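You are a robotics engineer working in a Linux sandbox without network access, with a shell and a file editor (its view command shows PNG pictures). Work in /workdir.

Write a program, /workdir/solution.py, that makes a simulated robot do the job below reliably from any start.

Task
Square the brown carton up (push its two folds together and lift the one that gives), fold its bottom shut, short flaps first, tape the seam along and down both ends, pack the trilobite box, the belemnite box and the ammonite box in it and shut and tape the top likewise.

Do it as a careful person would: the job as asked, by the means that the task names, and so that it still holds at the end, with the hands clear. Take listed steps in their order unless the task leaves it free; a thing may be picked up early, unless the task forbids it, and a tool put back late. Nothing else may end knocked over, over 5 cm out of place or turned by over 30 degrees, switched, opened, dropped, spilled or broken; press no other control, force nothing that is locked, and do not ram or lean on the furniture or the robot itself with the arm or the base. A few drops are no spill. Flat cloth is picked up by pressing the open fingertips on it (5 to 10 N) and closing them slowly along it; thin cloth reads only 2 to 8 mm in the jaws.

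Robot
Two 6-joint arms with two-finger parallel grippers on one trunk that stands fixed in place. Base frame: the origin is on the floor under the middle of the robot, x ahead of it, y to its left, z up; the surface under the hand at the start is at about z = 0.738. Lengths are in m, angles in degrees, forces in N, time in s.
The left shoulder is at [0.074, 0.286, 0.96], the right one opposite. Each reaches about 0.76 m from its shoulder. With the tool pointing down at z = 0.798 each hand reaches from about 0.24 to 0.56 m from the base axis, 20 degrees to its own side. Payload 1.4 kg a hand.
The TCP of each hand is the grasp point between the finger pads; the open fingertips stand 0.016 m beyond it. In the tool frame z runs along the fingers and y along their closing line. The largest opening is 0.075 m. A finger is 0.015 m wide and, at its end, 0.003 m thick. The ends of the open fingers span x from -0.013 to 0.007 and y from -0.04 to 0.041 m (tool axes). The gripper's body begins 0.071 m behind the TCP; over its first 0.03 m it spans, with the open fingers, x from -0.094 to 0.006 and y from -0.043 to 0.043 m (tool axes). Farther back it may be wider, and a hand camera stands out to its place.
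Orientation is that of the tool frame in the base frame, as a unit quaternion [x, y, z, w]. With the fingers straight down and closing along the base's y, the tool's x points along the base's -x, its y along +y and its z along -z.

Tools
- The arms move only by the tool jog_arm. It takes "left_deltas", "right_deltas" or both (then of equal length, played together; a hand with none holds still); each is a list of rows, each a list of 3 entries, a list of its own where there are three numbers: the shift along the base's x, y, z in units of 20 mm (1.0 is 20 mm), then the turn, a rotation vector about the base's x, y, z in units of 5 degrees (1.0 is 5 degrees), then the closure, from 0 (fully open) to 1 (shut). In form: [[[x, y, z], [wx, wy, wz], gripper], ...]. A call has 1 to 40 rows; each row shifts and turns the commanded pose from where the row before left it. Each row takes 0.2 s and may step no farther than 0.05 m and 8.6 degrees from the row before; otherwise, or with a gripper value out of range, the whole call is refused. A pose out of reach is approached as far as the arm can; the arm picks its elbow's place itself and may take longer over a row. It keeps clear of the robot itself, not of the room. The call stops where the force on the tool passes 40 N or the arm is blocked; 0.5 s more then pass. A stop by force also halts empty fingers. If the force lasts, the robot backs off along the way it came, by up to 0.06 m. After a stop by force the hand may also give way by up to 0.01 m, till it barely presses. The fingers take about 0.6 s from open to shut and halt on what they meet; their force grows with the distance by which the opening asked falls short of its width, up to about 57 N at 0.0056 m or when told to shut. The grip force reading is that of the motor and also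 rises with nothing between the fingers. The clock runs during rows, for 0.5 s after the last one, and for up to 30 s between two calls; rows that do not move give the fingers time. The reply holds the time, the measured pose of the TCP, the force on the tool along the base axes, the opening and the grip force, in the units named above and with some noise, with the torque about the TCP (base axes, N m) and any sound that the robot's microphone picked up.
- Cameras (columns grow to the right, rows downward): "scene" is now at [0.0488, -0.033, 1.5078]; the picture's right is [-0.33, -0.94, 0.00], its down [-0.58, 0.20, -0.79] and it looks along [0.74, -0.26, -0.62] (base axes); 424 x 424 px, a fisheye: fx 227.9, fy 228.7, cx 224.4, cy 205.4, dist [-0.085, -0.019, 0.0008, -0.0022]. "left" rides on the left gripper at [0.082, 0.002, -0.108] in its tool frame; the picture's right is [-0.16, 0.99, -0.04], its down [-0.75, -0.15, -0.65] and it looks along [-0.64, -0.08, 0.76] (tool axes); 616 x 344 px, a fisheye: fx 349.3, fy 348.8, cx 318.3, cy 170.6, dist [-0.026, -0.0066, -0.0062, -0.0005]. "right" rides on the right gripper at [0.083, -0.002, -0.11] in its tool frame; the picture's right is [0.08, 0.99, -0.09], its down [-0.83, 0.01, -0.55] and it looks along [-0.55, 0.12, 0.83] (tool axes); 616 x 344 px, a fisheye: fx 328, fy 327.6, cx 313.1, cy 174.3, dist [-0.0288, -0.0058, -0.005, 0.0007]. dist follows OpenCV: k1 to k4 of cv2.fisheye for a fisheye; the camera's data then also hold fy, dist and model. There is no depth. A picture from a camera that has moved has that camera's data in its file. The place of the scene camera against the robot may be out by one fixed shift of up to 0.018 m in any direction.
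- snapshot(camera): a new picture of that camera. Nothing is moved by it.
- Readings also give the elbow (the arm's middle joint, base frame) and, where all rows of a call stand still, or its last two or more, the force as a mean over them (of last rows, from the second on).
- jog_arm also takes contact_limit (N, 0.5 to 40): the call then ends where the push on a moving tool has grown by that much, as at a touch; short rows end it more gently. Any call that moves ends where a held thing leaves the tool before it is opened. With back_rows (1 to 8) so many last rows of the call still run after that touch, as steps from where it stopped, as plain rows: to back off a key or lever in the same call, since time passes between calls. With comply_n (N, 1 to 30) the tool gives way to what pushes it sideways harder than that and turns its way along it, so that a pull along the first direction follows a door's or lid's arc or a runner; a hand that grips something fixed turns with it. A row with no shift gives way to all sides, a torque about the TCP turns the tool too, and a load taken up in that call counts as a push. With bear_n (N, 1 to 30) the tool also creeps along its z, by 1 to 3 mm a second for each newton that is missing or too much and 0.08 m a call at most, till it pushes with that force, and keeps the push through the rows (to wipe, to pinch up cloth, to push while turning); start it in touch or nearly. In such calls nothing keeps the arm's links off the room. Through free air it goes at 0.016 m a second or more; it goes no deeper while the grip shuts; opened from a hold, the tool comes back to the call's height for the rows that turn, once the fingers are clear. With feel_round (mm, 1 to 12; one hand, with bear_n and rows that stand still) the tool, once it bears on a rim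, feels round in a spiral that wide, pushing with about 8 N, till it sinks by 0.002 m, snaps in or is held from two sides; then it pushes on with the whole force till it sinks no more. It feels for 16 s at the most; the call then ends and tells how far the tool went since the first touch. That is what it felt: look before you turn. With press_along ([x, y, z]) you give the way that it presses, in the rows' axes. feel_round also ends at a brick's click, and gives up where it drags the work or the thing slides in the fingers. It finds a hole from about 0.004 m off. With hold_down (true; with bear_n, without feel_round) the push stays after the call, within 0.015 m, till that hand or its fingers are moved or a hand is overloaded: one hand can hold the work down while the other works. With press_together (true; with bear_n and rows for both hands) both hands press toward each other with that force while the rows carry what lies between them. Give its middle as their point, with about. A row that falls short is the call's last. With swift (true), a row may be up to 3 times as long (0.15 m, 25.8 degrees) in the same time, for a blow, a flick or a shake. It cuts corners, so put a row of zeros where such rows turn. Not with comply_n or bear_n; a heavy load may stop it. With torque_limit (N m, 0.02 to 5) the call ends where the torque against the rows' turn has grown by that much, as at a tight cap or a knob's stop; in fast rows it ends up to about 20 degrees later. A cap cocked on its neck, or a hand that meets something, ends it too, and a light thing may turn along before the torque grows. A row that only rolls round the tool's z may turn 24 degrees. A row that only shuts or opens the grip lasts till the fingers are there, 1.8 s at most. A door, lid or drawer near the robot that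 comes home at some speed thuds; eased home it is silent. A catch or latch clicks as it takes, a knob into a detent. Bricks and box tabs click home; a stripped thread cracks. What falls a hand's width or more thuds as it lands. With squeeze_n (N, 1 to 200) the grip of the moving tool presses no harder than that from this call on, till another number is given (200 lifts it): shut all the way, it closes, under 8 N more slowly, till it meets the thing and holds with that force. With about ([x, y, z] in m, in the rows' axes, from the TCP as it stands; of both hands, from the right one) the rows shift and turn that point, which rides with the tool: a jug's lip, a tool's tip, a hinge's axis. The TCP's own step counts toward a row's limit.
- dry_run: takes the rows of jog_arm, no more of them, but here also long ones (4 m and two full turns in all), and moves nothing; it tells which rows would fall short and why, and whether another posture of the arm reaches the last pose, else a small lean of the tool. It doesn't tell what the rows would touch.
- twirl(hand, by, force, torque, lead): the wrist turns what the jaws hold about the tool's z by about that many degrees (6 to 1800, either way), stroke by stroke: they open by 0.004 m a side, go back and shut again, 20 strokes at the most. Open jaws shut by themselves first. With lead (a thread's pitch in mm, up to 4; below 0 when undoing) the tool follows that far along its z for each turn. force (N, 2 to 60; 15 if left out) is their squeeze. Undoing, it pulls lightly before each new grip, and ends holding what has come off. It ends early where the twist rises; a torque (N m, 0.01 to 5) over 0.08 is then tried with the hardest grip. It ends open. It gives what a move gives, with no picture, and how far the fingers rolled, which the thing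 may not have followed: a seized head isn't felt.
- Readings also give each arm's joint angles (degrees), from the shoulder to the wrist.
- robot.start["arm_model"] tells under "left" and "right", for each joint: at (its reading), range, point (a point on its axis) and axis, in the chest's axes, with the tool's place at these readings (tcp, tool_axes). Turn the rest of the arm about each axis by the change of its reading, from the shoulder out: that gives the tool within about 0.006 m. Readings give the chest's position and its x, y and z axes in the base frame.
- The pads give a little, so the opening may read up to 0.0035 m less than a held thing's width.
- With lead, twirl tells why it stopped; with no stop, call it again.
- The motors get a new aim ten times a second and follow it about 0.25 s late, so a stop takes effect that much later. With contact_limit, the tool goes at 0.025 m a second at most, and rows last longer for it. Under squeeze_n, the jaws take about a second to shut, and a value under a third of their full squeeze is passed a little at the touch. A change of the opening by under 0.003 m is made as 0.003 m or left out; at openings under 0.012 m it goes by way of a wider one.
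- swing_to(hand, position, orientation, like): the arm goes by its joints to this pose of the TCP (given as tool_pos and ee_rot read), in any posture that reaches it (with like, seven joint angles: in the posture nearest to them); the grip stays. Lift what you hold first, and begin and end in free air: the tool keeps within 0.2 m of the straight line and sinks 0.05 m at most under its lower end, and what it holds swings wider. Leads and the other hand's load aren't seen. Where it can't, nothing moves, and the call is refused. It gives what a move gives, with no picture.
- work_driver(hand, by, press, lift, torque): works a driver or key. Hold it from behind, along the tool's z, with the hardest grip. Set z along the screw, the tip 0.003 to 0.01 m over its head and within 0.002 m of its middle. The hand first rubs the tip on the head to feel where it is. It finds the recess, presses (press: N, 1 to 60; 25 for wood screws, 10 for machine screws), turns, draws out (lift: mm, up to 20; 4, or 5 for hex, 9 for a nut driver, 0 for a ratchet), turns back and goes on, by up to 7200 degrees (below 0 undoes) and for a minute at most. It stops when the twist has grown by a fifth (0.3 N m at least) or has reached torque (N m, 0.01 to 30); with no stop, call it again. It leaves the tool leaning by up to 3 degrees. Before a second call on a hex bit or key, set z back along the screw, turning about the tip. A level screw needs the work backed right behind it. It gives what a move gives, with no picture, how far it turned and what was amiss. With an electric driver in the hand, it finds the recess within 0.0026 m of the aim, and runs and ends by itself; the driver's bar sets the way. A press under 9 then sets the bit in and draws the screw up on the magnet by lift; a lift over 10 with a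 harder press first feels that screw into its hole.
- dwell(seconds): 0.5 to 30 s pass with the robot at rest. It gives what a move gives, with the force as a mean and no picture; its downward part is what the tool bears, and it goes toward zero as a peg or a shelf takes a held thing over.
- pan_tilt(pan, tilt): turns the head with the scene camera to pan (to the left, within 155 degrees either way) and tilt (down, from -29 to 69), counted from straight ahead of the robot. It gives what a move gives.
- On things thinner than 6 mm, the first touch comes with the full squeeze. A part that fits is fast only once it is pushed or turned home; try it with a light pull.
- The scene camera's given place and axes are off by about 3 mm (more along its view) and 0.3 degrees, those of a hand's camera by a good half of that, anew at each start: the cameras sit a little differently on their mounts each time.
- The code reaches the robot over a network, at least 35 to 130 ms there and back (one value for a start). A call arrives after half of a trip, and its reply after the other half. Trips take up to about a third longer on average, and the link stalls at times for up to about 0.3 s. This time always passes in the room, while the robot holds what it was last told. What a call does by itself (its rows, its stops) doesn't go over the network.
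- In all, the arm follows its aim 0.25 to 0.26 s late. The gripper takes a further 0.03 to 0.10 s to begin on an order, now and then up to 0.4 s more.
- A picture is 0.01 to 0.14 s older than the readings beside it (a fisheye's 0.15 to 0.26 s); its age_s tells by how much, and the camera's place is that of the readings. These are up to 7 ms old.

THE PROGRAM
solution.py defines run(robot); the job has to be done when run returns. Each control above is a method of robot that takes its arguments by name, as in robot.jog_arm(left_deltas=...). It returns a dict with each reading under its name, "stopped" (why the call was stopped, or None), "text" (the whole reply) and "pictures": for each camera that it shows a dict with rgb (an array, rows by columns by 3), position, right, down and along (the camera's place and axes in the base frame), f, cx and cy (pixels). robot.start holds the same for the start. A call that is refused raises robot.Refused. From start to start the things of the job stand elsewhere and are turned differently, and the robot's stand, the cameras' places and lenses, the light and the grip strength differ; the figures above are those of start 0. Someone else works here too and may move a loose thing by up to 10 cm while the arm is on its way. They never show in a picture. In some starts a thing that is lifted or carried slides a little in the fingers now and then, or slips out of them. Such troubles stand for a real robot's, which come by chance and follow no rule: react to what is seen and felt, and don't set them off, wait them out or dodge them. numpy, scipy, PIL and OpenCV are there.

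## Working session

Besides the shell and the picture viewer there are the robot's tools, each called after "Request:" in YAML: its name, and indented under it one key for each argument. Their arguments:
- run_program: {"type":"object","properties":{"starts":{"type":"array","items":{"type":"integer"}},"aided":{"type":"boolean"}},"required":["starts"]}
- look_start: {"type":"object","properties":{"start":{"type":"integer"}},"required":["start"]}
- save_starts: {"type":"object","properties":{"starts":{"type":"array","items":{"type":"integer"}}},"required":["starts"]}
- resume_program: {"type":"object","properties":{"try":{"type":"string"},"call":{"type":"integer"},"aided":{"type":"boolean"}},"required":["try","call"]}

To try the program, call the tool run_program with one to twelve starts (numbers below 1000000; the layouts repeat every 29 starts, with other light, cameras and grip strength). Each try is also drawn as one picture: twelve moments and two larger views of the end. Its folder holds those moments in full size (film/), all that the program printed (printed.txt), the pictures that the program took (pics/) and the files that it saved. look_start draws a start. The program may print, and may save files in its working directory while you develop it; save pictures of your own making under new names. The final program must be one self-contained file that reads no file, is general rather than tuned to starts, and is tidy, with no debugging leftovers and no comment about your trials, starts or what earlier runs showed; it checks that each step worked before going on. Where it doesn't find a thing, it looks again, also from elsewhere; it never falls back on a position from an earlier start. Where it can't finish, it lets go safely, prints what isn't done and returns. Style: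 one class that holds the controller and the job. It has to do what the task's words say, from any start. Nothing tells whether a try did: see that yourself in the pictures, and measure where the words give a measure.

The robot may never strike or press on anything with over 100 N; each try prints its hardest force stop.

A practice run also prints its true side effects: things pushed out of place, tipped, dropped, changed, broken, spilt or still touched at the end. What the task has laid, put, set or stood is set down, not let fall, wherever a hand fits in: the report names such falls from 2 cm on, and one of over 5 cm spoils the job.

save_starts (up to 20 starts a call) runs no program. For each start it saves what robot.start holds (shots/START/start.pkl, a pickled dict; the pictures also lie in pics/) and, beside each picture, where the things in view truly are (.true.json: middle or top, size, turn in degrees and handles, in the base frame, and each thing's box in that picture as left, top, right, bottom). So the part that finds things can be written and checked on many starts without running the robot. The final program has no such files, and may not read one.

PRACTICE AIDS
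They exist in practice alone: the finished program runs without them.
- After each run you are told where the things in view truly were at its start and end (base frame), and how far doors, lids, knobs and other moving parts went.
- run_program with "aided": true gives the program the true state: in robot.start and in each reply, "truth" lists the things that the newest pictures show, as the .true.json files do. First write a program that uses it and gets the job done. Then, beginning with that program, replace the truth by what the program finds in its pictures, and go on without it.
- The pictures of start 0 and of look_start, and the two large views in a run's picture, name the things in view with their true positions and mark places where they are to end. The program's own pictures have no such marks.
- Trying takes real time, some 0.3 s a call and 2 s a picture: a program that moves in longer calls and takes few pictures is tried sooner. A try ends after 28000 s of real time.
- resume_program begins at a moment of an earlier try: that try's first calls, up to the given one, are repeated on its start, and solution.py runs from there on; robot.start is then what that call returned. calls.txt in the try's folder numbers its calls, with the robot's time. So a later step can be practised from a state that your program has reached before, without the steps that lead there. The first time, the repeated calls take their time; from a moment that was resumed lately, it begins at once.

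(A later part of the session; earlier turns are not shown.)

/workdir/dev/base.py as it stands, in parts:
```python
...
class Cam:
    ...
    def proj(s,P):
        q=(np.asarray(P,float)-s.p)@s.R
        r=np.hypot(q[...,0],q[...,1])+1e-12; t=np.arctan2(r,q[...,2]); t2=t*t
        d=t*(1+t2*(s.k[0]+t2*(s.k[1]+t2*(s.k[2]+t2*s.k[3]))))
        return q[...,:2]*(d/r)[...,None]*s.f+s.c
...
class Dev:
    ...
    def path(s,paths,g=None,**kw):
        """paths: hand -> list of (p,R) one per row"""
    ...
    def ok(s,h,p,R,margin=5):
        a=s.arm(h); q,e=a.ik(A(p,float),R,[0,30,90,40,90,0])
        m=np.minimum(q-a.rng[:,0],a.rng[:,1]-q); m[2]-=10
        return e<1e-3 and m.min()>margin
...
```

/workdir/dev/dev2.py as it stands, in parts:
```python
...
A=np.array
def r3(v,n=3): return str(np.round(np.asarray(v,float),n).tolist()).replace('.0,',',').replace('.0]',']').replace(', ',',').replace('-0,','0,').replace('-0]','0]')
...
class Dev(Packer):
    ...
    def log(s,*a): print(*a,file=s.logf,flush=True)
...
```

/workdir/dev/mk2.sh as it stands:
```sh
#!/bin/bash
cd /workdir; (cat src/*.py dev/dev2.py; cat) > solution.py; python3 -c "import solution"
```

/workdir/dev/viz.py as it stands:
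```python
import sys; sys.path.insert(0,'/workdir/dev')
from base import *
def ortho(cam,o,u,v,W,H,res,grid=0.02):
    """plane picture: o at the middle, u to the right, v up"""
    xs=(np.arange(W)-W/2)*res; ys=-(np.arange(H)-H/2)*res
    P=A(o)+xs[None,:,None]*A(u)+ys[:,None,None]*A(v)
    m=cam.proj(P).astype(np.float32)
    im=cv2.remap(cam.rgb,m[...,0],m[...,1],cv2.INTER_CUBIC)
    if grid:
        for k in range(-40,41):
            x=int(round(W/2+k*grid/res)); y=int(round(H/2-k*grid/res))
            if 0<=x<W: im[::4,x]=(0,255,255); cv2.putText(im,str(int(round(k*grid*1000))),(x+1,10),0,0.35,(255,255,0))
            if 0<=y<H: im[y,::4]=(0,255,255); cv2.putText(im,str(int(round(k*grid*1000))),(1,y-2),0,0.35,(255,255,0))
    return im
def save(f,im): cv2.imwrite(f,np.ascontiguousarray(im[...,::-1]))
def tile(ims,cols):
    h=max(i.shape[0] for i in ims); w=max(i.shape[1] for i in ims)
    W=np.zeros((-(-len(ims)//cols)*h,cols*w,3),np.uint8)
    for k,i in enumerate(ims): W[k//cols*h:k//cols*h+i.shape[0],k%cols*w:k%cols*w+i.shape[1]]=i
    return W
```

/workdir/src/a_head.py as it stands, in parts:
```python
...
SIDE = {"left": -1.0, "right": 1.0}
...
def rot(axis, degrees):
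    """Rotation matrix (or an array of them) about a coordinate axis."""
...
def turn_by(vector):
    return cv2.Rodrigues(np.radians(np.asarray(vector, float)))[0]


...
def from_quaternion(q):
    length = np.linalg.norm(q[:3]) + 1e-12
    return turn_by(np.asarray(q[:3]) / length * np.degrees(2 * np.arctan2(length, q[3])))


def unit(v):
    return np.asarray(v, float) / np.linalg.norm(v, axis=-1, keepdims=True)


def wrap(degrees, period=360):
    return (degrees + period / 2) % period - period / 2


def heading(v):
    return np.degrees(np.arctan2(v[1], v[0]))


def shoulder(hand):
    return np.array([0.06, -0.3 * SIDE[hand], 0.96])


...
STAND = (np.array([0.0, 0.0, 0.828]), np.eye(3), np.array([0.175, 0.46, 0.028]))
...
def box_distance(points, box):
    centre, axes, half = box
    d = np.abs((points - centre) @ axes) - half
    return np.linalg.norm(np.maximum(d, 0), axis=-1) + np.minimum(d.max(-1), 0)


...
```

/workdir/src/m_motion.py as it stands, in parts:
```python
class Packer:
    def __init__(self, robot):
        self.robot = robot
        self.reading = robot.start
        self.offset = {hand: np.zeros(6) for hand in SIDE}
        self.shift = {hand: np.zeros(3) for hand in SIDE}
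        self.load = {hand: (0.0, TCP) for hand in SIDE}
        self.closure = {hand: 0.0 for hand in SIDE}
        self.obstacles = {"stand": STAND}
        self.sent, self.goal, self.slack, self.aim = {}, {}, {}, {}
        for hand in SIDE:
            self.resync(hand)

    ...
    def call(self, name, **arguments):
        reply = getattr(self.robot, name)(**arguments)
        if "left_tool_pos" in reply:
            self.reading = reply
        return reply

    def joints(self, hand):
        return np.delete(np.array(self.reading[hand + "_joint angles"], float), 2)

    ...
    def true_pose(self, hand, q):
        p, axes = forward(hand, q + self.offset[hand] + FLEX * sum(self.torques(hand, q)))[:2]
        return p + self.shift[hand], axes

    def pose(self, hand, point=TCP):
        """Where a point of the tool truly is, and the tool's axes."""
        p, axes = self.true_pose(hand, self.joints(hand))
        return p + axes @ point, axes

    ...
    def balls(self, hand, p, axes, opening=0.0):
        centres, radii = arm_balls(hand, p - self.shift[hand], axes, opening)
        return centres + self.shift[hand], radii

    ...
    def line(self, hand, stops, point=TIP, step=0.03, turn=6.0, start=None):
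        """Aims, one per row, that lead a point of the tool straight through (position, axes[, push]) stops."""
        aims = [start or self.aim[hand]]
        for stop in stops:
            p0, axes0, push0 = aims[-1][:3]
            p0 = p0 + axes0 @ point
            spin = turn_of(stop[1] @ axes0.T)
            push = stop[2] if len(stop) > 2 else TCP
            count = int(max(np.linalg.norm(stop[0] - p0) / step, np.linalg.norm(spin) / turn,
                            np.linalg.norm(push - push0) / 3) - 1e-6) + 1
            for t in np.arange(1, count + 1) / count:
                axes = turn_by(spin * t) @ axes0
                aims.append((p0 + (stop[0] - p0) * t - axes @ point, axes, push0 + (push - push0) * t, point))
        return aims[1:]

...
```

View /tmp/a.png

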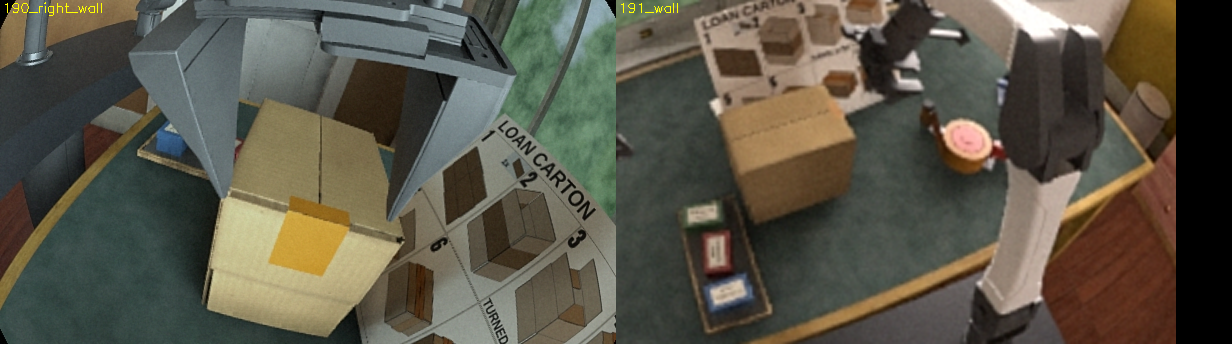

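```bash
cd /workdir
ls runs | sed 's/_start/ /' | awk '{a[$1]=a[$1]" "$2} END{for(k in a) if(a[k]!=" 17") print k,a[k]}' | sort
cat > dev/data.py <<'EOF'
import sys,json,pickle,glob,numpy as np
def shot(s):
    st=pickle.load(open(f'/workdir/shots/{s}/start.pkl','rb')); T={}
    for c in ('scene','left','right'):
        t=json.load(open(f'/workdir/shots/{s}/pics/000_{c}.true.json')); t=t if isinstance(t,list) else t.get('things',t)
        T.update({x['name']:x for x in t})
    return st,T
EOF
cat > /tmp/c1.py <<'EOF'
import sys; sys.path.insert(0,'/workdir/dev')
from viz import *; from data import *
def R(y): a=np.radians(y); return A([[np.cos(a),-np.sin(a),0],[np.sin(a),np.cos(a),0],[0,0,1]])
rows={}
for s in range(29):
    st,T=shot(s); cam=Cam(st['pictures']['scene']); im=cam.rgb.astype(float)+8
    def col(P):
        uv=np.round(cam.proj(P)).astype(int); ok=(uv>=0).all(1)&(uv<424).all(1)
        if not ok.any(): return np.full(3,np.nan)
        c=np.log(im[uv[ok,1],uv[ok,0]]); return np.median(np.c_[c[:,0]-c[:,1],c[:,2]-c[:,1],c.mean(1)],0)
    def at(k,pts): return col(A(T[k]['centre'])+A(pts)@R(T[k]['yaw']).T) if k in T else np.full(3,np.nan)
    g=lambda xs,ys,z=0:[[x,y,z] for x in xs for y in ys]
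    felt=at('brown carton',g(np.linspace(-.1,.24,12),[-.13,.13])+g([-.112,.255],np.linspace(-.1,.1,8)))
    o={'felt':felt,'card':at('brown carton',g(np.linspace(-.09,.2,9),[-.1,-.07,-.04]))-felt,
       'handle':at('red tape gun',g([-.12,-.1,-.08,-.06],[-.0175],.01))-felt,'hub':at('red tape gun',g([.02,.034,.048],[0,.015],.027))-felt,
       'roll':at('red tape gun',[[.034+.047*np.cos(a),.0075+.047*np.sin(a),.025] for a in range(7)])-felt,
       'rollside':at('red tape gun',[[.034+.055*np.cos(a),.0075+.055*np.sin(a),0] for a in (1.6,1.9,2.2)])-felt}
    for k in ('trilobite','belemnite','ammonite'): o[k]=at(k+' box',g([-.035,.035],[-.02,0,.02],.016))-felt
    for k,v in o.items(): rows.setdefault(k,[]).append(v)
for k,v in rows.items(): print(k.ljust(10),*[np.nanpercentile(A(v)[:,i],[0,15,50,85,100]).round(2) for i in range(3)])
EOF
python3 /tmp/c1.py
```

```text
003  1
004  1
005  1
006  1
007  1
008  1
009  1
010  1
011  27
012  4
013  4
014  17 5 6
020  5
felt       [-0.16 -0.08 -0.01  0.05  0.14] [-0.29 -0.25 -0.19 -0.08 -0.04] [3.94 4.06 4.27 4.4  4.65]
card       [0.04 0.14 0.23 0.32 0.38] [-0.34 -0.23 -0.16 -0.1   0.07] [-0.25  0.5   0.67  0.8   0.86]
handle     [0.01 0.05 0.2  0.93 1.13] [-0.01  0.01  0.08  0.15  0.18] [-0.42 -0.32  0.3   0.6   1.13]
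hub        [0.05 0.2  0.4  0.72 0.83] [0.03 0.05 0.09 0.16 0.19] [-0.23  0.26  0.92  1.12  1.15]
roll       [0.01 0.15 0.29 0.38 0.47] [-0.31 -0.23 -0.09  0.06  0.17] [-0.27  0.29  0.79  1.1   1.27]
rollside   [0.14 0.36 0.45 0.56 0.64] [-0.92 -0.73 -0.66 -0.34 -0.17] [-0.64 -0.53 -0.32  0.06  0.2 ]
trilobite  [-0.22 -0.13 -0.02  0.03  0.09] [0.11 0.16 0.25 0.3  0.39] [-0.47  0.01  0.35  0.53  0.97]
belemnite  [-0.21 -0.14 -0.07 -0.01  0.09] [-0.12 -0.1  -0.06 -0.01  0.05] [-0.27 -0.    0.37  0.47  0.77]
ammonite   [0.08 0.16 0.35 0.45 0.62] [-0.13  0.    0.07  0.11  0.16] [-0.24  0.12  0.32  0.51  0.71]
```

```bash
cd /workdir && cat > /tmp/c2.py <<'EOF'
import sys; sys.path.insert(0,'/workdir/dev')
from viz import *; from data import *
ims=[]
for s in (13,14,23,28,8,3):
    st,T=shot(s); cam=Cam(st['pictures']['scene'])
    ims.append(ortho(cam,[.45,-.17,.76],[0,-1,0],[1,0,0],600,240,.002,0))
save('/tmp/a.png',tile(ims,2))
EOF
python3 /tmp/c2.py; ls runs/014*5/ runs/020*/ | grep scene | head -20
```

```text
v004_scene.png
v154_scene.png
v002_scene.png
v016_scene.png
v029_scene.png
```

View /tmp/a.png

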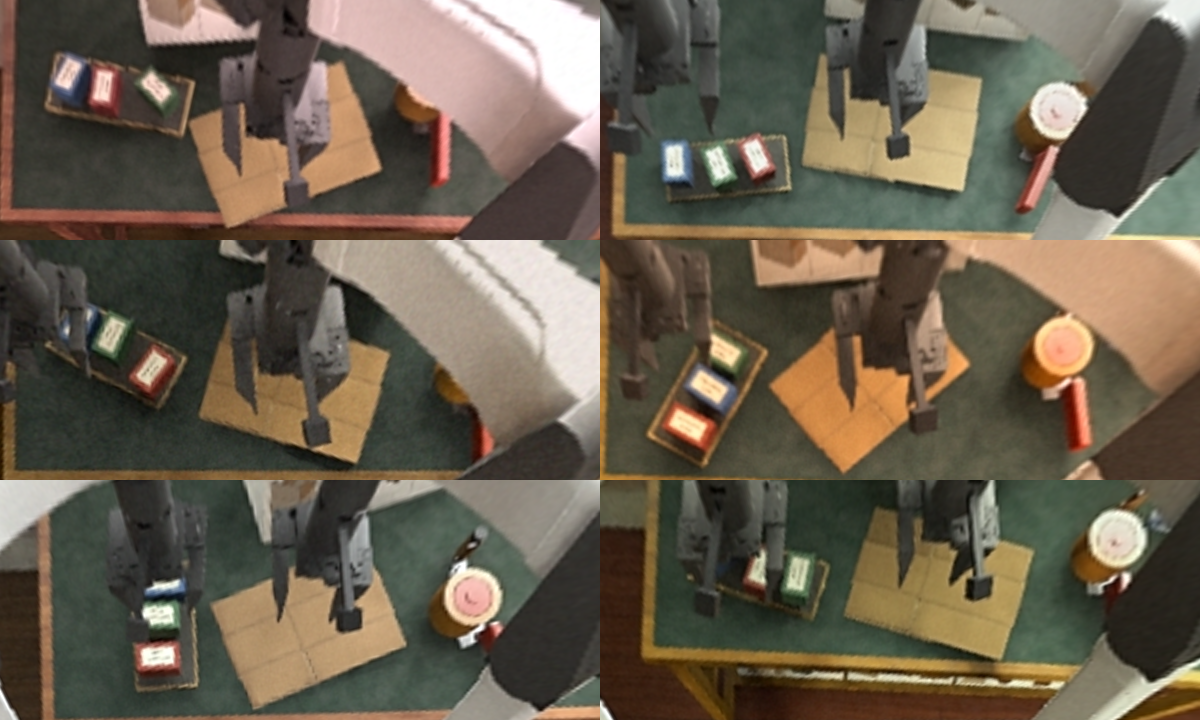

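```bash
cd /workdir && head -c 1500 dev/ident.py; ls runs/024*/ runs/020*/ | grep '^v' | tr '\n' ' '; python3 - <<'EOF'
import cv2,glob,sys; sys.path.insert(0,'/workdir/dev')
from viz import *
ims=[cv2.imread(f'/workdir/shots/{s}/pics/000_{c}.png') for s,c in ((28,'right'),(23,'right'),(1,'left'),(14,'right'))]
cv2.imwrite('/tmp/a.png',tile(ims,2))
EOF
```

```text
import sys; sys.path.insert(0,'/workdir/dev')
from base import *
from scipy.optimize import least_squares
np.set_printoptions(precision=2,suppress=True,linewidth=150)
def grav(a,q):
    p,R,P,X=a.fk(q,True)
    ms=[(1,1.3,(P[1]+P[2])/2),(2,1.0,(P[2]+P[3])/2),(3,0.45,P[4]),(4,0.35,P[5]),(5,0.75,p+R@[-0.04,0,-0.09])]
    return A([sum(X[j]@np.cross(c-P[j],[0,0,-9.81*m]) for k,m,c in ms if k>=j) for j in range(6)])
if __name__=='__main__':
  for st in (5,6,17):
    m,chest,data=pickle.load(open(f'runs/014_start{st}/data.pkl','rb'))
    for h in ('left','right'):
        a=Arm(m[h],chest); D=[e for e in data if e['h']==h]
        Q=A([e['b']['q'] for e in D]); Qa=A([e['a']['q'] for e in D])
        fe=A([a.fk(q)[0]-e['b']['pose'][0] for q,e in zip(Q,D)])
        Qc=A([a.ik(*e['cmd'],q)[0] for q,e in zip(Q,D)])
        G=A([grav(a,q) for q in Q])
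        print(st,h,'fk err mm',fe.mean(0)*1e3,fe.std(0)*1e3,'creep',np.abs(Q-Qa).mean(0))
        dq=np.diff(Qc,axis=0); er=(Q-Qc)[1:]; out=[]
        for j in range(6):
            k=np.abs(dq[:,j])>2.5
            M=np.column_stack([np.sign(dq[k,j]),np.ones(k.sum()),G[1:][k,j]]); c=np.linalg.lstsq(M,er[k,j],rcond=1e-3)[0]; out.append([*c,(er[k,j]-M@c).std()])
        o=A(out).T; print('  lag',o[0],'const',o[1],'\n  grav',o[2],'res',o[3])
        B=A([e['b']['box']['centre'] for e in D]); Ms=[];Y=[]
        for q,e,g,b in zip(Q,D,G,B):
            p,R,P,X=a.fk(q,True); J=np.cross(X,b-P).T*np.pi/180
            Ms.append(np.hstack([R*1e-3v002_scene.png v008_left_touch.png v009_right_touch.png v012_left_hard.png v013_right_hard.png v016_scene.png v021_left_touch.png v022_right_touch.png v025_left_hard.png v026_right_hard.png v029_scene.png v034_left_touch.png v035_right_touch.png v038_left_hard.png v039_right_hard.png v002_scene.png v010_left_near.png v011_right_near.png v014_left_touch.png v015_right_touch.png v017_left_7.png v018_right_7.png v020_left_10.png v021_right_10.png v023_left_14.png v024_right_14.png v026_left_18.png v027_right_18.png v029_left_22.png v030_right_22.png v032_left_26.png v033_right_26.png 
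```

View /tmp/a.png

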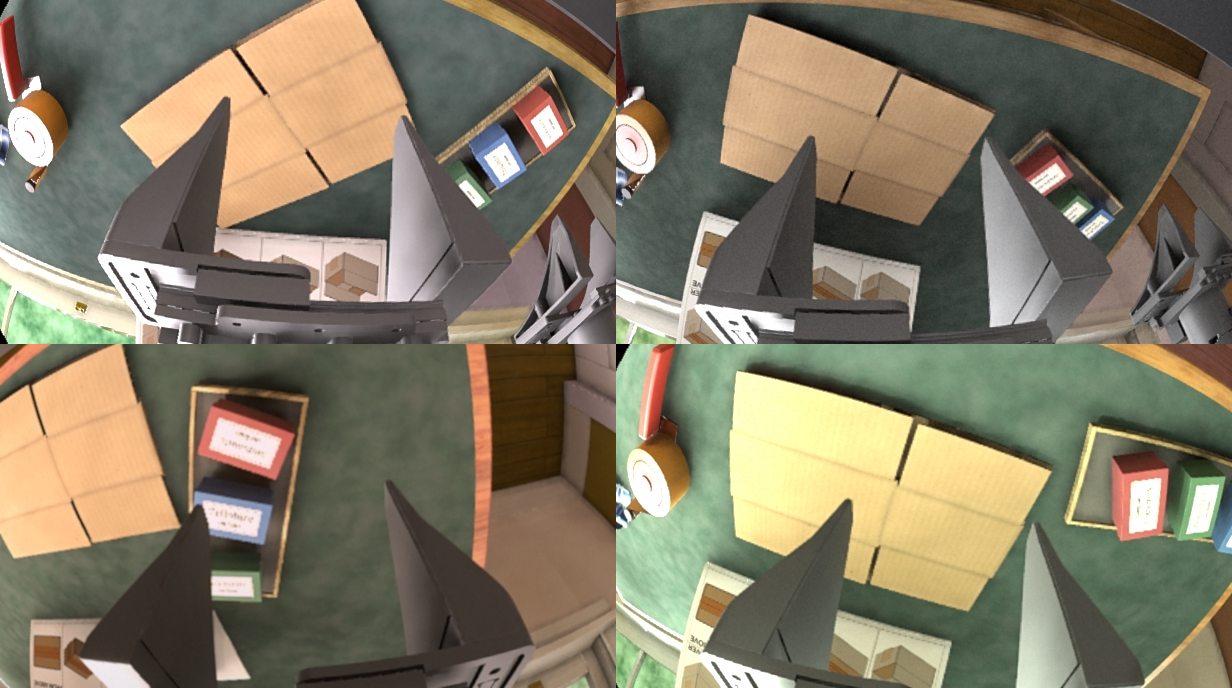

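Request:
save_starts:
  starts: [1001,1002,1003,1004,1005,1006,1007,1008,1009,1010,1011,1012,1013,1014,1015,1016,1017,1018,1019,1020]

```text
shots/1001: start.pkl, pics/000_scene.true.json, pics/000_right.true.json, pics/000_left.true.json
shots/1002: start.pkl, pics/000_scene.true.json, pics/000_right.true.json, pics/000_left.true.json
shots/1003: start.pkl, pics/000_scene.true.json, pics/000_right.true.json, pics/000_left.true.json
shots/1004: start.pkl, pics/000_scene.true.json, pics/000_right.true.json, pics/000_left.true.json
shots/1005: start.pkl, pics/000_scene.true.json, pics/000_right.true.json, pics/000_left.true.json
shots/1006: start.pkl, pics/000_scene.true.json, pics/000_right.true.json, pics/000_left.true.json
shots/1007: start.pkl, pics/000_scene.true.json, pics/000_right.true.json, pics/000_left.true.json
shots/1008: start.pkl, pics/000_scene.true.json, pics/000_right.true.json, pics/000_left.true.json
shots/1009: start.pkl, pics/000_scene.true.json, pics/000_right.true.json, pics/000_left.true.json
shots/1010: start.pkl, pics/000_scene.true.json, pics/000_right.true.json, pics/000_left.true.json
shots/1011: start.pkl, pics/000_scene.true.json, pics/000_right.true.json, pics/000_left.true.json
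shots/1012: start.pkl, pics/000_scene.true.json, pics/000_right.true.json, pics/000_left.true.json
shots/1013: start.pkl, pics/000_scene.true.json, pics/000_right.true.json, pics/000_left.true.json
shots/1014: start.pkl, pics/000_scene.true.json, pics/000_right.true.json, pics/000_left.true.json
shots/1015: start.pkl, pics/000_scene.true.json, pics/000_right.true.json, pics/000_left.true.json
shots/1016: start.pkl, pics/000_scene.true.json, pics/000_right.true.json, pics/000_left.true.json
shots/1017: start.pkl, pics/000_scene.true.json, pics/000_right.true.json, pics/000_left.true.json
shots/1018: start.pkl, pics/000_scene.true.json, pics/000_right.true.json, pics/000_left.true.json
shots/1019: start.pkl, pics/000_scene.true.json, pics/000_right.true.json, pics/000_left.true.json
shots/1020: start.pkl, pics/000_scene.true.json, pics/000_right.true.json, pics/000_left.true.json
```

```bash
cd /workdir && cat > /tmp/c3.py <<'EOF'
import sys; sys.path.insert(0,'/workdir/dev'); sys.path.insert(0,'/workdir')
from data import *; from solution import rot,box_distance,r3
A=np.array; sz={}; G=[]
for s in [*range(29),*range(1001,1021)]:
    st,T=shot(s)
    for k,t in T.items():
        if 'size' in t: sz.setdefault(k,[]).append(t['size'])
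    B=[(A(t['centre']),rot('z',t['yaw']),A(t['size'])/2) for k,t in T.items() if k.endswith(' box')]
    if len(B)==3: G.append([min(box_distance(b[0]+A([[x,y*b[2][1],0] for x in(-.012,.012) for y in (-1,1)])@b[1].T,o).min() for o in B if o is not b) for b in B])
    if s in (15,16,17,1001,1002,1003): print(s,s%29,*[(k[:5],T[k]['centre'],T[k]['yaw']) for k in ('brown carton','loan board','red tape gun') if k in T])
for k,v in sz.items(): print(k,len(v),A(v).min(0),A(v).max(0))
print(r3(np.sort(A(G).min(1))*1e3,0)); print(shot(17)[1]['carton leaflet'],shot(17)[1]['red tape gun'],shot(17)[1]['loan board'])
EOF
python3 /tmp/c3.py
```

```text
15 15 ('loan ', [0.501, -0.047, 0.745], 75.0)
16 16 ('brown', [0.285, -0.112, 0.735], -88.0) ('loan ', [0.348, 0.08, 0.739], 97.0) ('red t', [0.377, -0.512, 0.762], -8.0)
17 17 ('brown', [0.4, -0.171, 0.749], -100.0) ('loan ', [0.377, 0.035, 0.753], 90.0) ('red t', [0.407, -0.552, 0.776], -6.0)
1001 15 ('brown', [0.465, -0.236, 0.74], -115.0) ('loan ', [0.501, -0.047, 0.745], 75.0)
1002 16 ('brown', [0.285, -0.112, 0.735], -88.0) ('loan ', [0.348, 0.08, 0.739], 97.0)
1003 17 ('brown', [0.4, -0.171, 0.749], -100.0) ('loan ', [0.377, 0.035, 0.753], 90.0) ('red t', [0.407, -0.552, 0.776], -6.0)
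brown carton 44 [0.2   0.091 0.004] [0.2   0.091 0.004]
trilobite box 49 [0.074 0.046 0.033] [0.086 0.054 0.039]
brown carton inside 49 [0.188 0.128] [0.188 0.128]
belemnite box 49 [0.074 0.046 0.033] [0.086 0.054 0.039]
ammonite box 49 [0.074 0.046 0.033] [0.086 0.054 0.039]
loan board 47 [0.111 0.25  0.011] [0.129 0.292 0.013]
carton leaflet 20 [0.42  0.193 0.265] [0.42  0.193 0.265]
red tape gun 21 [0.307 0.125 0.058] [0.307 0.125 0.058]
[12,13,13,13,14,14,15,15,15,15,15,15,15,15,16,16,17,17,17,17,17,17,18,18,18,20,20,20,20,21,21,21,22,22,22,22,22,22,23,23,24,24,24,26,26,27,27,31,31]
{'name': 'carton leaflet', 'centre': [0.721, -0.25, 0.88], 'size': [0.42, 0.193, 0.265], 'yaw': -82.0, 'tilt': 0, 'foot_top_z': [0.747, 1.013], 'box': [72, 210, 398, 427]} {'name': 'red tape gun', 'centre': [0.407, -0.552, 0.776], 'size': [0.307, 0.125, 0.058], 'yaw': -6.0, 'tilt': 0, 'foot_top_z': [0.747, 0.805], 'handles': [[0.312, -0.56, 0.776]], 'box': [-10, -74, 130, 173]} {'name': 'loan board', 'centre': [0.377, 0.035, 0.753], 'size': [0.118, 0.254, 0.012], 'yaw': 90.0, 'tilt': 0, 'foot_top_z': [0.747, 0.759], 'box': [418, -6, 586, 203]}
```

```bash
cd /workdir
cat > /tmp/c4.py <<'EOF'
import sys; sys.path.insert(0,'/workdir/dev')
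from viz import *; from data import *
ims=[]
fs=['runs/014_start5/v004_scene.png','runs/014_start6/v004_scene.png','runs/024_start17/v002_scene.png']
for f in fs: ims.append(cv2.imread('/workdir/'+f))
cv2.imwrite('/tmp/a.png',tile(ims,3))
EOF
python3 /tmp/c4.py
```

```text
(no output)
```

View /tmp/a.png

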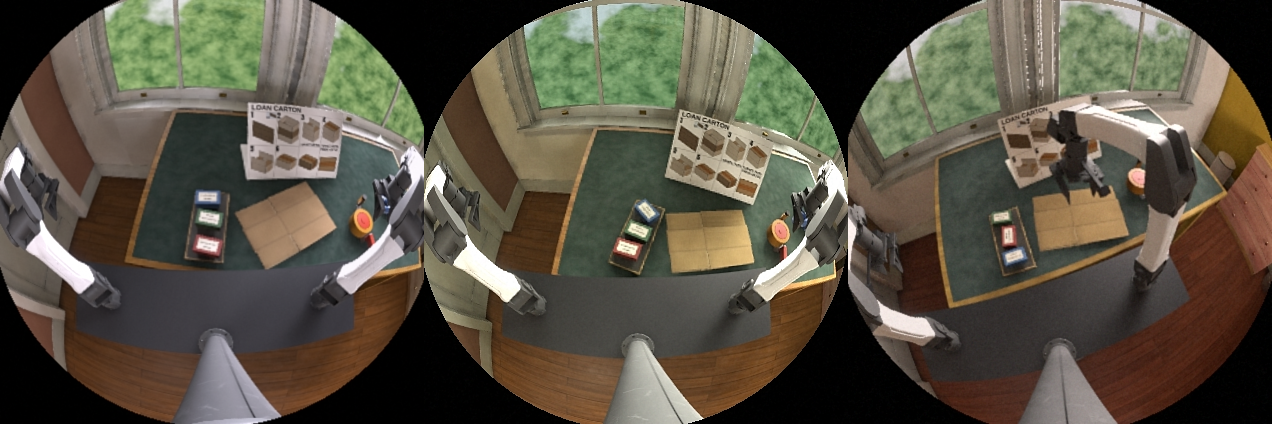

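```bash
cd /workdir && cat > src/b_shapes.py <<'EOF'
# The things. The carton's x runs along its short walls and its y along its long walls, from the middle of its foot.
LONG, SHORT, WALL, FLAP, CARD = 0.2, 0.14, 0.091, 0.07, 0.0035
TUBE = WALL / 2 + FLAP + 0.001
FACES = {"left": Y, "right": -Y, "near": -X, "far": X}
CORNERS = np.array([[i, j, k] for i in (-1, 1) for j in (-1, 1) for k in (-1, 1)])
# The gun's x runs from its handle to its roller; z points up from its middle as it lies.
GUN_HEIGHT, GUN_WEIGHT = 0.029, 4.5
HANDLE, ROLL, ROLLER = np.array([[-0.092, -0.0175, 0], [0.034, 0.0075, 0], [0.141, -0.05, 0]])
GUN = [(HANDLE, np.eye(3), np.array([0.062, 0.011, 0.016])), (ROLLER, np.eye(3), np.array([0.011, 0.011, 0.027]))] + [
    (ROLL, rot("z", turn), np.array([0.052, 0.0215, 0.025])) for turn in (0, 45, 90, 135)]
LEAFLET = [(np.array([0.1, 0, 0.095]), rot("y", 18), np.array([0.065, 0.21, 0.15]))]
BOARD = np.array([0.06, 0.135, 0.007])


def frame(place):
    """Origin and axes that belong to a place (x, y, z, heading)."""
    return np.array(place[:3], float), rot("z", place[3])


def at(place, *point):
    origin, axes = frame(place)
    return origin + np.squeeze(np.array(point, float)) @ axes.T


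def placed(place, boxes):
    origin, axes = frame(place)
    return [(origin + axes @ centre, axes @ own, half) for centre, own, half in boxes]


def slab(start, end, across, half_width, half_thickness=0.002):
    along = unit(end - start)
    return ((start + end) / 2, np.stack([across, along, np.cross(across, along)], 1),
            np.array([half_width, np.linalg.norm(end - start) / 2, half_thickness]))


def folds(angle):
    """The folds of the lying carton, opened so far: lower left, lower right, upper right, upper left."""
    lower = np.array([[0, LONG / 2, CARD], [0, -LONG / 2, CARD]])
    return np.vstack([lower, lower[::-1] + SHORT * rot("x", -angle) @ -Y])


def lying_carton(angle):
    corners = folds(angle)
    return [slab(corners[i - 1], corners[i], X, TUBE - 0.001, CARD) for i in range(4)]


def flap_point(height, face, angle, radius, out=0.0):
    """A point of an upper flap, bent in so far, of the standing carton with its rim at this height."""
    normal, c, s = FACES[face], np.cos(np.radians(angle)), np.sin(np.radians(angle))
    hinge = normal * [SHORT / 2, LONG / 2, 0] + (height - CARD * abs(normal[1])) * Z
    return hinge + radius * (c * Z - s * normal) + out * (c * normal + s * Z)


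def standing_carton(height, flaps):
    """Its four flaps, then its four walls."""
    tops, walls = [], []
    for (face, normal), angle in zip(FACES.items(), flaps):
        across, half = np.cross(Z, normal), (LONG if normal[0] else SHORT) / 2
        tops.append(slab(*(flap_point(height, face, angle, r, CARD / 2) for r in (0, FLAP)), across, half - 0.004))
        hinge = flap_point(height, face, 0, 0, CARD / 2)
        walls.append(slab(hinge * [1, 1, 0], hinge, across, half))
    return tops + walls


def flat_outline():
    """Points on the outline of the flat carton's upper face, and the outward normal at each."""
    middle, end = LONG / 2 - SHORT, -LONG / 2 - SHORT
    edges = [([-0.036, LONG / 2], [0.036, LONG / 2], Y), ([-0.039, end], [0.039, end], -Y)]
    for k in (-1, 1):
        edges += [([0.055 * k, LONG / 2 - 0.004], [0.105 * k, LONG / 2 - 0.004], Y),
                  ([0.055 * k, end + 0.004], [0.108 * k, end + 0.004], -Y),
                  ([(TUBE - CARD) * k, LONG / 2 - 0.012], [(TUBE - CARD) * k, middle + 0.012], k * X),
                  ([TUBE * k, middle - 0.012], [TUBE * k, end + 0.012], k * X)]
    runs = [np.linspace(a, b, int(np.hypot(*np.subtract(a, b)) / 0.012) + 1) for a, b, _ in edges]
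    points = np.vstack(runs)
    return (np.c_[points, np.interp(points[:, 1], [middle, LONG / 2], [2 * CARD + 0.005, 2 * CARD])],
            np.vstack([[edge[2]] * len(run) for edge, run in zip(edges, runs)]))


def grid(*ranges):
    return np.stack(np.meshgrid(*ranges, indexing="ij"), -1).reshape(-1, len(ranges))


def ring(centre, radius, count=10):
    return centre + radius * rot("z", np.arange(count) * 360 / count)[:, :, 0]


def border(half_x, half_y, z=0.0, count=5):
    steps = np.linspace(-0.85, 0.85, count)
    return np.vstack([grid(steps * half_x, [-half_y, half_y], [z]), grid([-half_x, half_x], steps * half_y, [z])])


EOF
cat > src/c_sight.py <<'EOF'
# Pictures. A view is a picture with its camera's place, axes and lens.
def view_of(picture):
    u, _, v = np.linalg.svd(np.array([picture[key] for key in ("right", "down", "along")], float).T)
    return {"rgb": np.asarray(picture["rgb"], np.float32), "position": np.array(picture["position"], float),
            "axes": u @ v, "focus": np.array([picture["f"], picture["fy"]]),
            "middle": np.array([picture["cx"], picture["cy"]]), "lens": np.r_[picture["dist"][::-1], 1]}


def project(view, points):
    q = (points - view["position"]) @ view["axes"]
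    radius = np.hypot(q[..., 0], q[..., 1]) + 1e-9
    angle = np.arctan2(radius, q[..., 2])
    bent = angle * np.polyval(view["lens"], np.minimum(angle, 1.2) ** 2)
    return q[..., :2] * (bent / radius)[..., None] * view["focus"] + view["middle"]


def ground(view, pixels, z):
    """Where the rays through these pixels reach the height z."""
    m = (pixels - view["middle"]) / view["focus"]
    angle = bent = np.linalg.norm(m, axis=-1, keepdims=True) + 1e-9
    for _ in range(8):
        angle = bent / np.polyval(view["lens"], np.minimum(angle, 1.2) ** 2)
    rays = np.concatenate([m * np.sin(angle) / bent, np.cos(angle)], -1) @ view["axes"].T
    return view["position"] + rays * ((z - view["position"][2]) / rays[..., 2])[..., None]


def sample(image, pixels):
    """An image's values at these pixels; 0 outside it."""
    flat = pixels.reshape(-1, 2).astype(np.float32)
    rows = np.resize(flat, (len(flat) // 512 + 1, 512, 2))
    values = cv2.remap(image.astype(np.float32), rows, None, cv2.INTER_LINEAR)
    return values.reshape(-1, *image.shape[2:])[:len(flat)].reshape(pixels.shape[:-1] + image.shape[2:])


def spread(image, size):
    return cv2.dilate(image.astype(np.float32), cv2.getStructuringElement(cv2.MORPH_ELLIPSE, (size, size)))


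def ramp(value, low, high):
    return np.clip((value - low) / (high - low), 0, 1)


def silhouette(view, boxes, corner=0, zoom=1, shape=None):
    mask = np.zeros(shape or view["rgb"].shape[:2], np.uint8)
    for outline in project(view, np.array([centre + (CORNERS * half) @ axes.T for centre, axes, half in boxes]).reshape(-1, 8, 3)):
        hull = cv2.convexHull(np.round(((outline - corner + 0.5) * zoom - 0.5) * 16).astype(np.int32))
        cv2.fillConvexPoly(mask, hull, 1, cv2.LINE_8, 4)
    return mask


def classify(view, table):
    """Add to a view how much each pixel looks like felt, card, red plastic or paper, from 0 to 1."""
    rgb = view["rgb"] + 8
    spots = project(view, grid(np.arange(0.25, 0.62, 0.01), np.arange(-0.7, 0.3, 0.01), [table]))
    colours = sample(np.log(cv2.blur(rgb, (3, 3))), spots)[sample(view["clear"], spots) > 0.99]
    redness = colours @ [1.2, -1, 0]
    felt = np.median(colours[redness < np.percentile(redness, 40)], 0)
    for _ in range(3):
        off = colours - felt
        felt = np.median(colours[(np.ptp(off, axis=1) < 0.12) & (np.abs(off.mean(1)) < 0.4)], 0)
    tint = np.log(cv2.GaussianBlur(rgb, (0, 0), 0.6)) - felt
    red, blue, bright = tint[..., 0] - tint[..., 1], tint[..., 2] - tint[..., 1], tint.mean(-1)
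    warmth = rgb[..., 0] - 1.2 * np.exp(felt[0] - felt[2]) * rgb[..., 2]
    view["tint"] = tint
    view["felt"] = ramp(np.hypot(red, blue), 0.2, 0.1) * ramp(np.abs(bright), 0.7, 0.45)
    view["card"] = spread(ramp(red - blue, 0.36, 0.46), 3) * ramp(warmth / np.maximum(spread(warmth, 3), 5), 0.15, 0.85)
    view["red"] = ramp(red + 0.7 * blue, 0.35, 0.6)
    view["paper"] = ramp(bright, 0.35, 0.7)


def search(view, probes, places):
    """The place at which the probes (an image and points of the thing, each) read most, and their mean reading."""
    total = 0
    for image, points in probes:
        world = places[:, None, :3] + points @ rot("z", -places[:, 3])
        total = total + sample((2 * image - 1) * view["clear"], project(view, world)).mean(1)
    return places[total.argmax()], total.max() / len(probes)


def home_in(view, probes, places):
    for step in (0.008, 0.003, 0.001):
        place, score = search(view, probes, places)
        places = place + grid(*[np.arange(-2, 3) * step] * 2, [0], np.arange(-2, 3) * step * 400)
    return search(view, probes, places)


def fit(view, weights, shape, start, steps):
    """The parameters whose shape covers most weight, and the mean weight that it covers."""
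    cols, rows, width, height = cv2.boundingRect(spread(silhouette(view, shape(start)), 81).astype(np.uint8))
    window = cv2.resize(weights[rows:rows + height, cols:cols + width].astype(np.float32), None, fx=3, fy=3)

    def covered(parameters):
        return window[silhouette(view, shape(parameters), (cols, rows), 3, window.shape) > 0]

    best, moves = np.array(start, float), np.diag(steps)[np.nonzero(steps)]
    most = covered(best).sum()
    for scale in 0.5 ** np.arange(6):
        for _ in range(8):
            before = most
            for move in np.vstack([moves, -moves]) * scale:
                gain = covered(best + move).sum()
                if gain > most:
                    best, most = best + move, gain
            if most == before:
                break
    return best, most / (np.abs(covered(best)).sum() + 500)


def edge_pixels(view, points, normals, reach):
    """Where a bright face gives way to dark near these points of its outline, and which of them show that."""
    pixels = project(view, points)
    out = unit(project(view, points + 0.002 * normals) - pixels)
    offsets = np.arange(-reach - 4, reach + 4.1, 0.5)
    lines = pixels[:, None] + offsets[:, None] * out[:, None]
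    light = sample(cv2.GaussianBlur(view["rgb"][..., 0], (0, 0), 0.7), lines)
    drop = light[:, 4:-12] - light[:, 12:-4]
    around = drop.argmax(1)[:, None] + np.arange(2, 15)
    profile = np.take_along_axis(light, around, 1)
    slope = np.maximum(-np.diff(profile), 0) ** 2 + 1e-6
    found = pixels + out * ((offsets[around[:, 1:]] - 0.25) * slope).sum(1, keepdims=True) / slope.sum(1, keepdims=True)
    seen = np.take_along_axis(sample(view["clear"], lines), around, 1).min(1) > 0.99
    return found, seen & (profile[:, -1] < 0.6 * profile[:, 0])


def labels(view, centre, reach, step):
    """The white labels that lie at the height of this centre and near it: place, length and tint of each one's frame."""
    span = np.arange(-reach, reach, step)
    pixels = project(view, centre + grid(span, span, [0])).reshape(len(span), -1, 2)
    light = sample(view["rgb"].min(-1), pixels)
    closing = np.ones((int(0.007 / step) | 1,) * 2)
    white = cv2.morphologyEx(light, cv2.MORPH_CLOSE, closing)
    white = cv2.morphologyEx(white, cv2.MORPH_OPEN, cv2.getStructuringElement(cv2.MORPH_ELLIPSE, (int(0.012 / step) | 1,) * 2))
    white = (white > 0.76 * spread(white, int(0.024 / step) | 1)) & (white > 90)
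    found = []
    for contour in cv2.findContours(white.astype(np.uint8), cv2.RETR_LIST, cv2.CHAIN_APPROX_NONE)[0]:
        m = cv2.moments(contour)
        if m["m00"] * step ** 2 < 0.0008:
            continue
        spreads, ways = np.linalg.eigh(np.array([[m["mu02"], m["mu11"]], [m["mu11"], m["mu20"]]]) / m["m00"])
        width, length = (np.sqrt(12 * spreads) + 1) * step
        if 0.045 < length < 0.08 and 1.3 < length / width < 2.6 and m["m00"] > 0.9 * 12 * np.sqrt(spreads.prod()):
            middle = centre + np.array([m["m01"], m["m10"], 0]) / m["m00"] * step - [reach, reach, 0]
            place = np.r_[middle, wrap(heading(ways[:, 1]), 180)]
            lid, label = (np.median(sample(view["rgb"] + 8, project(view, at(place, border(length / 2 + d, width / 2 + d)))), 0)
                          for d in (0.006, -0.005))
            found.append((place, length, np.log(lid / label) - np.log(lid / label).mean()))
    return found


EOF
cat > src/n_look.py <<'EOF'

    # ------------------------------------------------------------------ sight

    def look(self, camera="scene"):
        return self.prepare(camera, self.call("snapshot", camera=camera)["pictures"][camera])

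    def prepare(self, camera, picture):
        """A view from where the camera truly is, in which the arms are marked."""
        view = dict(view_of(picture), camera=camera)
        if camera == "scene":
            view["mount"] = view["position"], view["axes"]
        else:
            p, axes = np.array(self.reading[camera + "_tool_pos"]), from_quaternion(self.reading[camera + "_ee_rot"])
            view["mount"], view["joints"] = ((view["position"] - p) @ axes, axes.T @ view["axes"]), self.joints(camera)
        self.set_camera(view)
        clear = 1 - silhouette(view, [(STAND[0] + y * Y, STAND[1], STAND[2] * [1, 0.1, 1])
                                      for y in np.arange(-0.42, 0.43, 0.07) if camera == "scene"])
        for hand in SIDE:
            centres, radii = self.balls(hand, *self.pose(hand), self.width(hand))
            limbs = np.linspace(centres[-1], [centres[-5], shoulder(hand) - 0.06 * Z], 12).reshape(-1, 3)
            centres, radii = np.vstack([centres, limbs]), np.r_[radii, [0.038] * 24] + (0.005 if hand == camera else 0.012)
            ahead = (centres - view["position"]) @ view["axes"]
            for pixel, radius, q in zip(project(view, centres), radii, ahead):
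                if q[2] > radius:
                    cv2.circle(clear, (int(pixel[0]), int(pixel[1])), int(view["focus"][0] * radius / np.linalg.norm(q)) + 1, 0, -1)
        view["clear"] = clear * (cv2.blur(view["rgb"].max(-1), (5, 5)) > 14)
        if camera == "scene":
            classify(view, self.table)
        return view

    def set_camera(self, view):
        if view["camera"] == "scene":
            view["position"], view["axes"] = view["mount"][0] + self.sight[:3], turn_by(self.sight[3:]) @ view["mount"][1]
        else:
            p, axes = self.true_pose(view["camera"], view["joints"])
            view["position"], view["axes"] = p + axes @ view["mount"][0], axes @ view["mount"][1]

    def places(self, step=0.02, turns=range(0, 360, 15), near=None, reach=0.13):
        """Places to search: all over the table, or near one."""
        low, high = ([0.2, -0.85], [0.72, 0.42]) if near is None else (near[:2] - reach, near[:2] + reach)
        return grid(np.arange(low[0], high[0], step), np.arange(low[1], high[1], step), [self.table], turns)

    def spot_flat(self, view):
        face = grid(np.linspace(-0.1, 0.1, 4), np.linspace(-0.155, 0.155, 5), [0.01])
        place, score = home_in(view, [(view["card"], face), (view["card"], border(0.11, 0.164, 0.01)),
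                                      (view["felt"], border(0.127, 0.18, 0.005))], self.places(0.025, range(-90, 90, 10)))
        return np.r_[at(place, 0, SHORT / 2, 0), place[3]], score

    def spot_gun(self, view, near=None):
        thing, lift = 1 - view["felt"], GUN_HEIGHT * Z
        handle = HANDLE + lift + grid(np.linspace(-0.052, 0.04, 5), [0], [0.008])
        flanks = np.vstack([handle[:4] + 0.032 * Y, handle[:4] - 0.032 * Y, handle[:1] - 0.025 * X])
        place, score = home_in(view, [(spread(view["red"], 3), handle), (view["paper"], ring(ROLL + lift + 0.025 * Z, 0.04, 6)),
                                      (view["felt"], flanks)], self.places(0.015, range(-60, 121, 10), near))
        fitted = fit(view, (2 * thing - 1) * view["clear"], lambda p: placed(p + [0, 0, GUN_HEIGHT, 0], GUN), place, [0.004, 0.004, 0, 2])[0]
        return (fitted if np.linalg.norm(fitted[:2] - place[:2]) < 0.02 else place), score

    def spot_leaflet(self, view):
        across = np.linspace(-0.195, 0.195, 9)
        sides = grid([0.0, 0.02], [-0.23, 0.23], [0])
        return home_in(view, [(view["paper"], grid([0.005], across, [0.008])), (1 - view["felt"], grid([0.03], across, [0.09])),
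                              (view["felt"], np.vstack([grid([-0.009], across, [0]), sides]))],
                       grid(np.arange(0.44, 0.86, 0.007), np.arange(-0.55, 0.2, 0.025), [self.table], range(-36, 37, 4)))

    def spot_board(self, view, near):
        rim = ramp(spread(view["tint"][..., 0] - 0.5 * view["tint"][..., 2], 3), 0.2, 0.55)
        return home_in(view, [(rim, border(BOARD[0] - 0.003, BOARD[1] - 0.003, 0.012, 8)),
                              (view["felt"], border(BOARD[0] + 0.015, BOARD[1] + 0.02, 0.006, 6)),
                              (1 - view["felt"], border(BOARD[0] - 0.015, BOARD[1] - 0.02, 0.008, 6))],
                       self.places(0.008, range(0, 180, 6), near, 0.05))

    def spot_boxes(self, view):
        """The places of the lids and their labels' lengths, by the boxes' names."""
        found = {}
        for place, length, tint in labels(view, np.array([0.45, 0.0, self.table + 0.045]), 0.45, 0.0015):
            likeness = {name: tint @ unit(colour) for name, colour in SPECIMENS.items()}
            name = max(likeness, key=likeness.get)
            if likeness[name] > max(0.08, 0.8 * np.linalg.norm(tint), found.get(name, [0])[0]):
                found[name] = likeness[name], place, length
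        return {name: value[1:] for name, value in found.items()}
EOF
python3 - <<'EOF'
s=open('/workdir/src/b_shapes.py').read()
s=s.replace("BOARD = np.array([0.06, 0.135, 0.007])\n","BOARD = np.array([0.06, 0.135, 0.007])\nSPECIMENS = {\"trilobite\": [-1, -0.1, 1.1], \"belemnite\": [-0.8, 1.1, -0.3], \"ammonite\": [2, -1, -1]}\n")
open('/workdir/src/b_shapes.py','w').write(s)
s=open('/workdir/src/m_motion.py').read()
s=s.replace("""        self.obstacles = {"stand": STAND}
""","""        self.obstacles = {"stand": STAND}
        self.sight, self.table = np.zeros(6), 0.74
""")
open('/workdir/src/m_motion.py','w').write(s)
EOF
echo | dev/mk2.sh
cat > dev/vt.py <<'EOF'
import sys,time; sys.path.insert(0,'/workdir/dev'); sys.path.insert(0,'/workdir')
from data import *; from solution import *
from viz import tile
def report(d,v,T,tag):
    o=[]; t0=time.time()
    def cmp(k,pl,sc,dy=0,per=360,off=(0,0,0)):
        if k in T: o.append(f"{k.split()[-1][:4]} {r3(np.r_[(at(pl,off)-T[k]['centre'])[:2]*1e3,wrap(pl[3]+dy-T[k]['yaw'],per)],0)}{sc:.2f}")
    cmp('brown carton',*d.spot_flat(v),-90); cmp('red tape gun',*d.spot_gun(v)); cmp('carton leaflet',*d.spot_leaflet(v),-90,off=(.0965,0,0))
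    B=d.spot_boxes(v)
    if B: cmp('loan board',*d.spot_board(v,np.mean([b[0] for b in B.values()],0)),0,180)
    for k,(pl,L) in B.items():
        t=T[k+' box']; o.append(f"{k[:1]} {r3(np.r_[(pl[:2]-t['centre'][:2])*1e3,wrap(pl[3]-t['yaw'],180)],0)}{L/t['size'][0]:.2f}")
    print(tag,*o)
if __name__=='__main__':
  ims=[]
  for s in map(int,sys.argv[1:]):
    st,T=shot(s)
    class R: start=st
    d=Packer(R); d.table=T['trilobite box']['foot_top_z'][0]-.008; v=d.prepare('scene',st['pictures']['scene']); report(d,v,T,s)
    c=(slice(224,424),slice(100,400)); ims+=[(v['rgb']*(.4+.6*v['clear'][...,None]))[c][...,::-1],np.dstack([v['red'],v['felt']*.5,v['card']])[c]*255]
  cv2.imwrite('/tmp/a.png',tile(ims[:16],4))
EOF
time python3 dev/vt.py 13 14 23 28 1 5 16 20 24 27
```

```text
13 cart [-74,-23,-16]0.21 t [-4,-4,-4]0.77 a [-4,-4,-1]0.75 b [-4,-5,1]0.73
14 boar [-10,18,2]0.37 a [-5,6,0]0.73 t [-4,8,-1]0.76 b [-6,6,0]0.76
23 cart [-117,37,17]0.26 boar [-2,20,4]0.45 b [-3,11,0]0.75 a [-3,10,0]0.74
28 cart [0,-5,0]0.38 boar [3,-6,-4]0.52 b [-1,-8,-6]0.66 t [0,-3,0]0.82 a [-1,-3,0]0.74
1 cart [-211,-699,68]0.18 gun [11,10,-2]0.45 leaf [240,98,31]0.43 boar [9,9,-1]0.54 b [9,10,1]0.75 t [9,12,-1]0.78 a [7,11,2]0.74
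5 cart [12,-4,0]0.70 gun [-66,429,-76]0.44 leaf [71,95,38]0.53 boar [17,-6,-3]0.64 t [12,-5,-1]0.74 b [11,-5,-1]0.74 a [11,-4,1]0.73
16 cart [7,9,1]0.52 gun [7,14,3]0.60 leaf [12,-36,-2]0.43 boar [14,10,-3]0.48 t [5,12,-1]0.74 a [5,12,0]0.74
20 boar [-81,-69,40]0.20 a [19,5,2]0.74
24 cart [-5,2,-1]0.70 leaf [-19,9,-4]0.48 boar [-26,-6,1]0.47 a [-6,4,-2]0.73 b [-6,4,-1]0.74 t [-7,3,1]0.75
27 cart [-30,-9,8]0.33 boar [-6,6,0]0.46 a [-1,-2,-1]0.72 t [0,-2,1]0.78 b [0,-2,1]0.74
real	0m5.771s
user	0m5.838s
sys	0m0.633s
```

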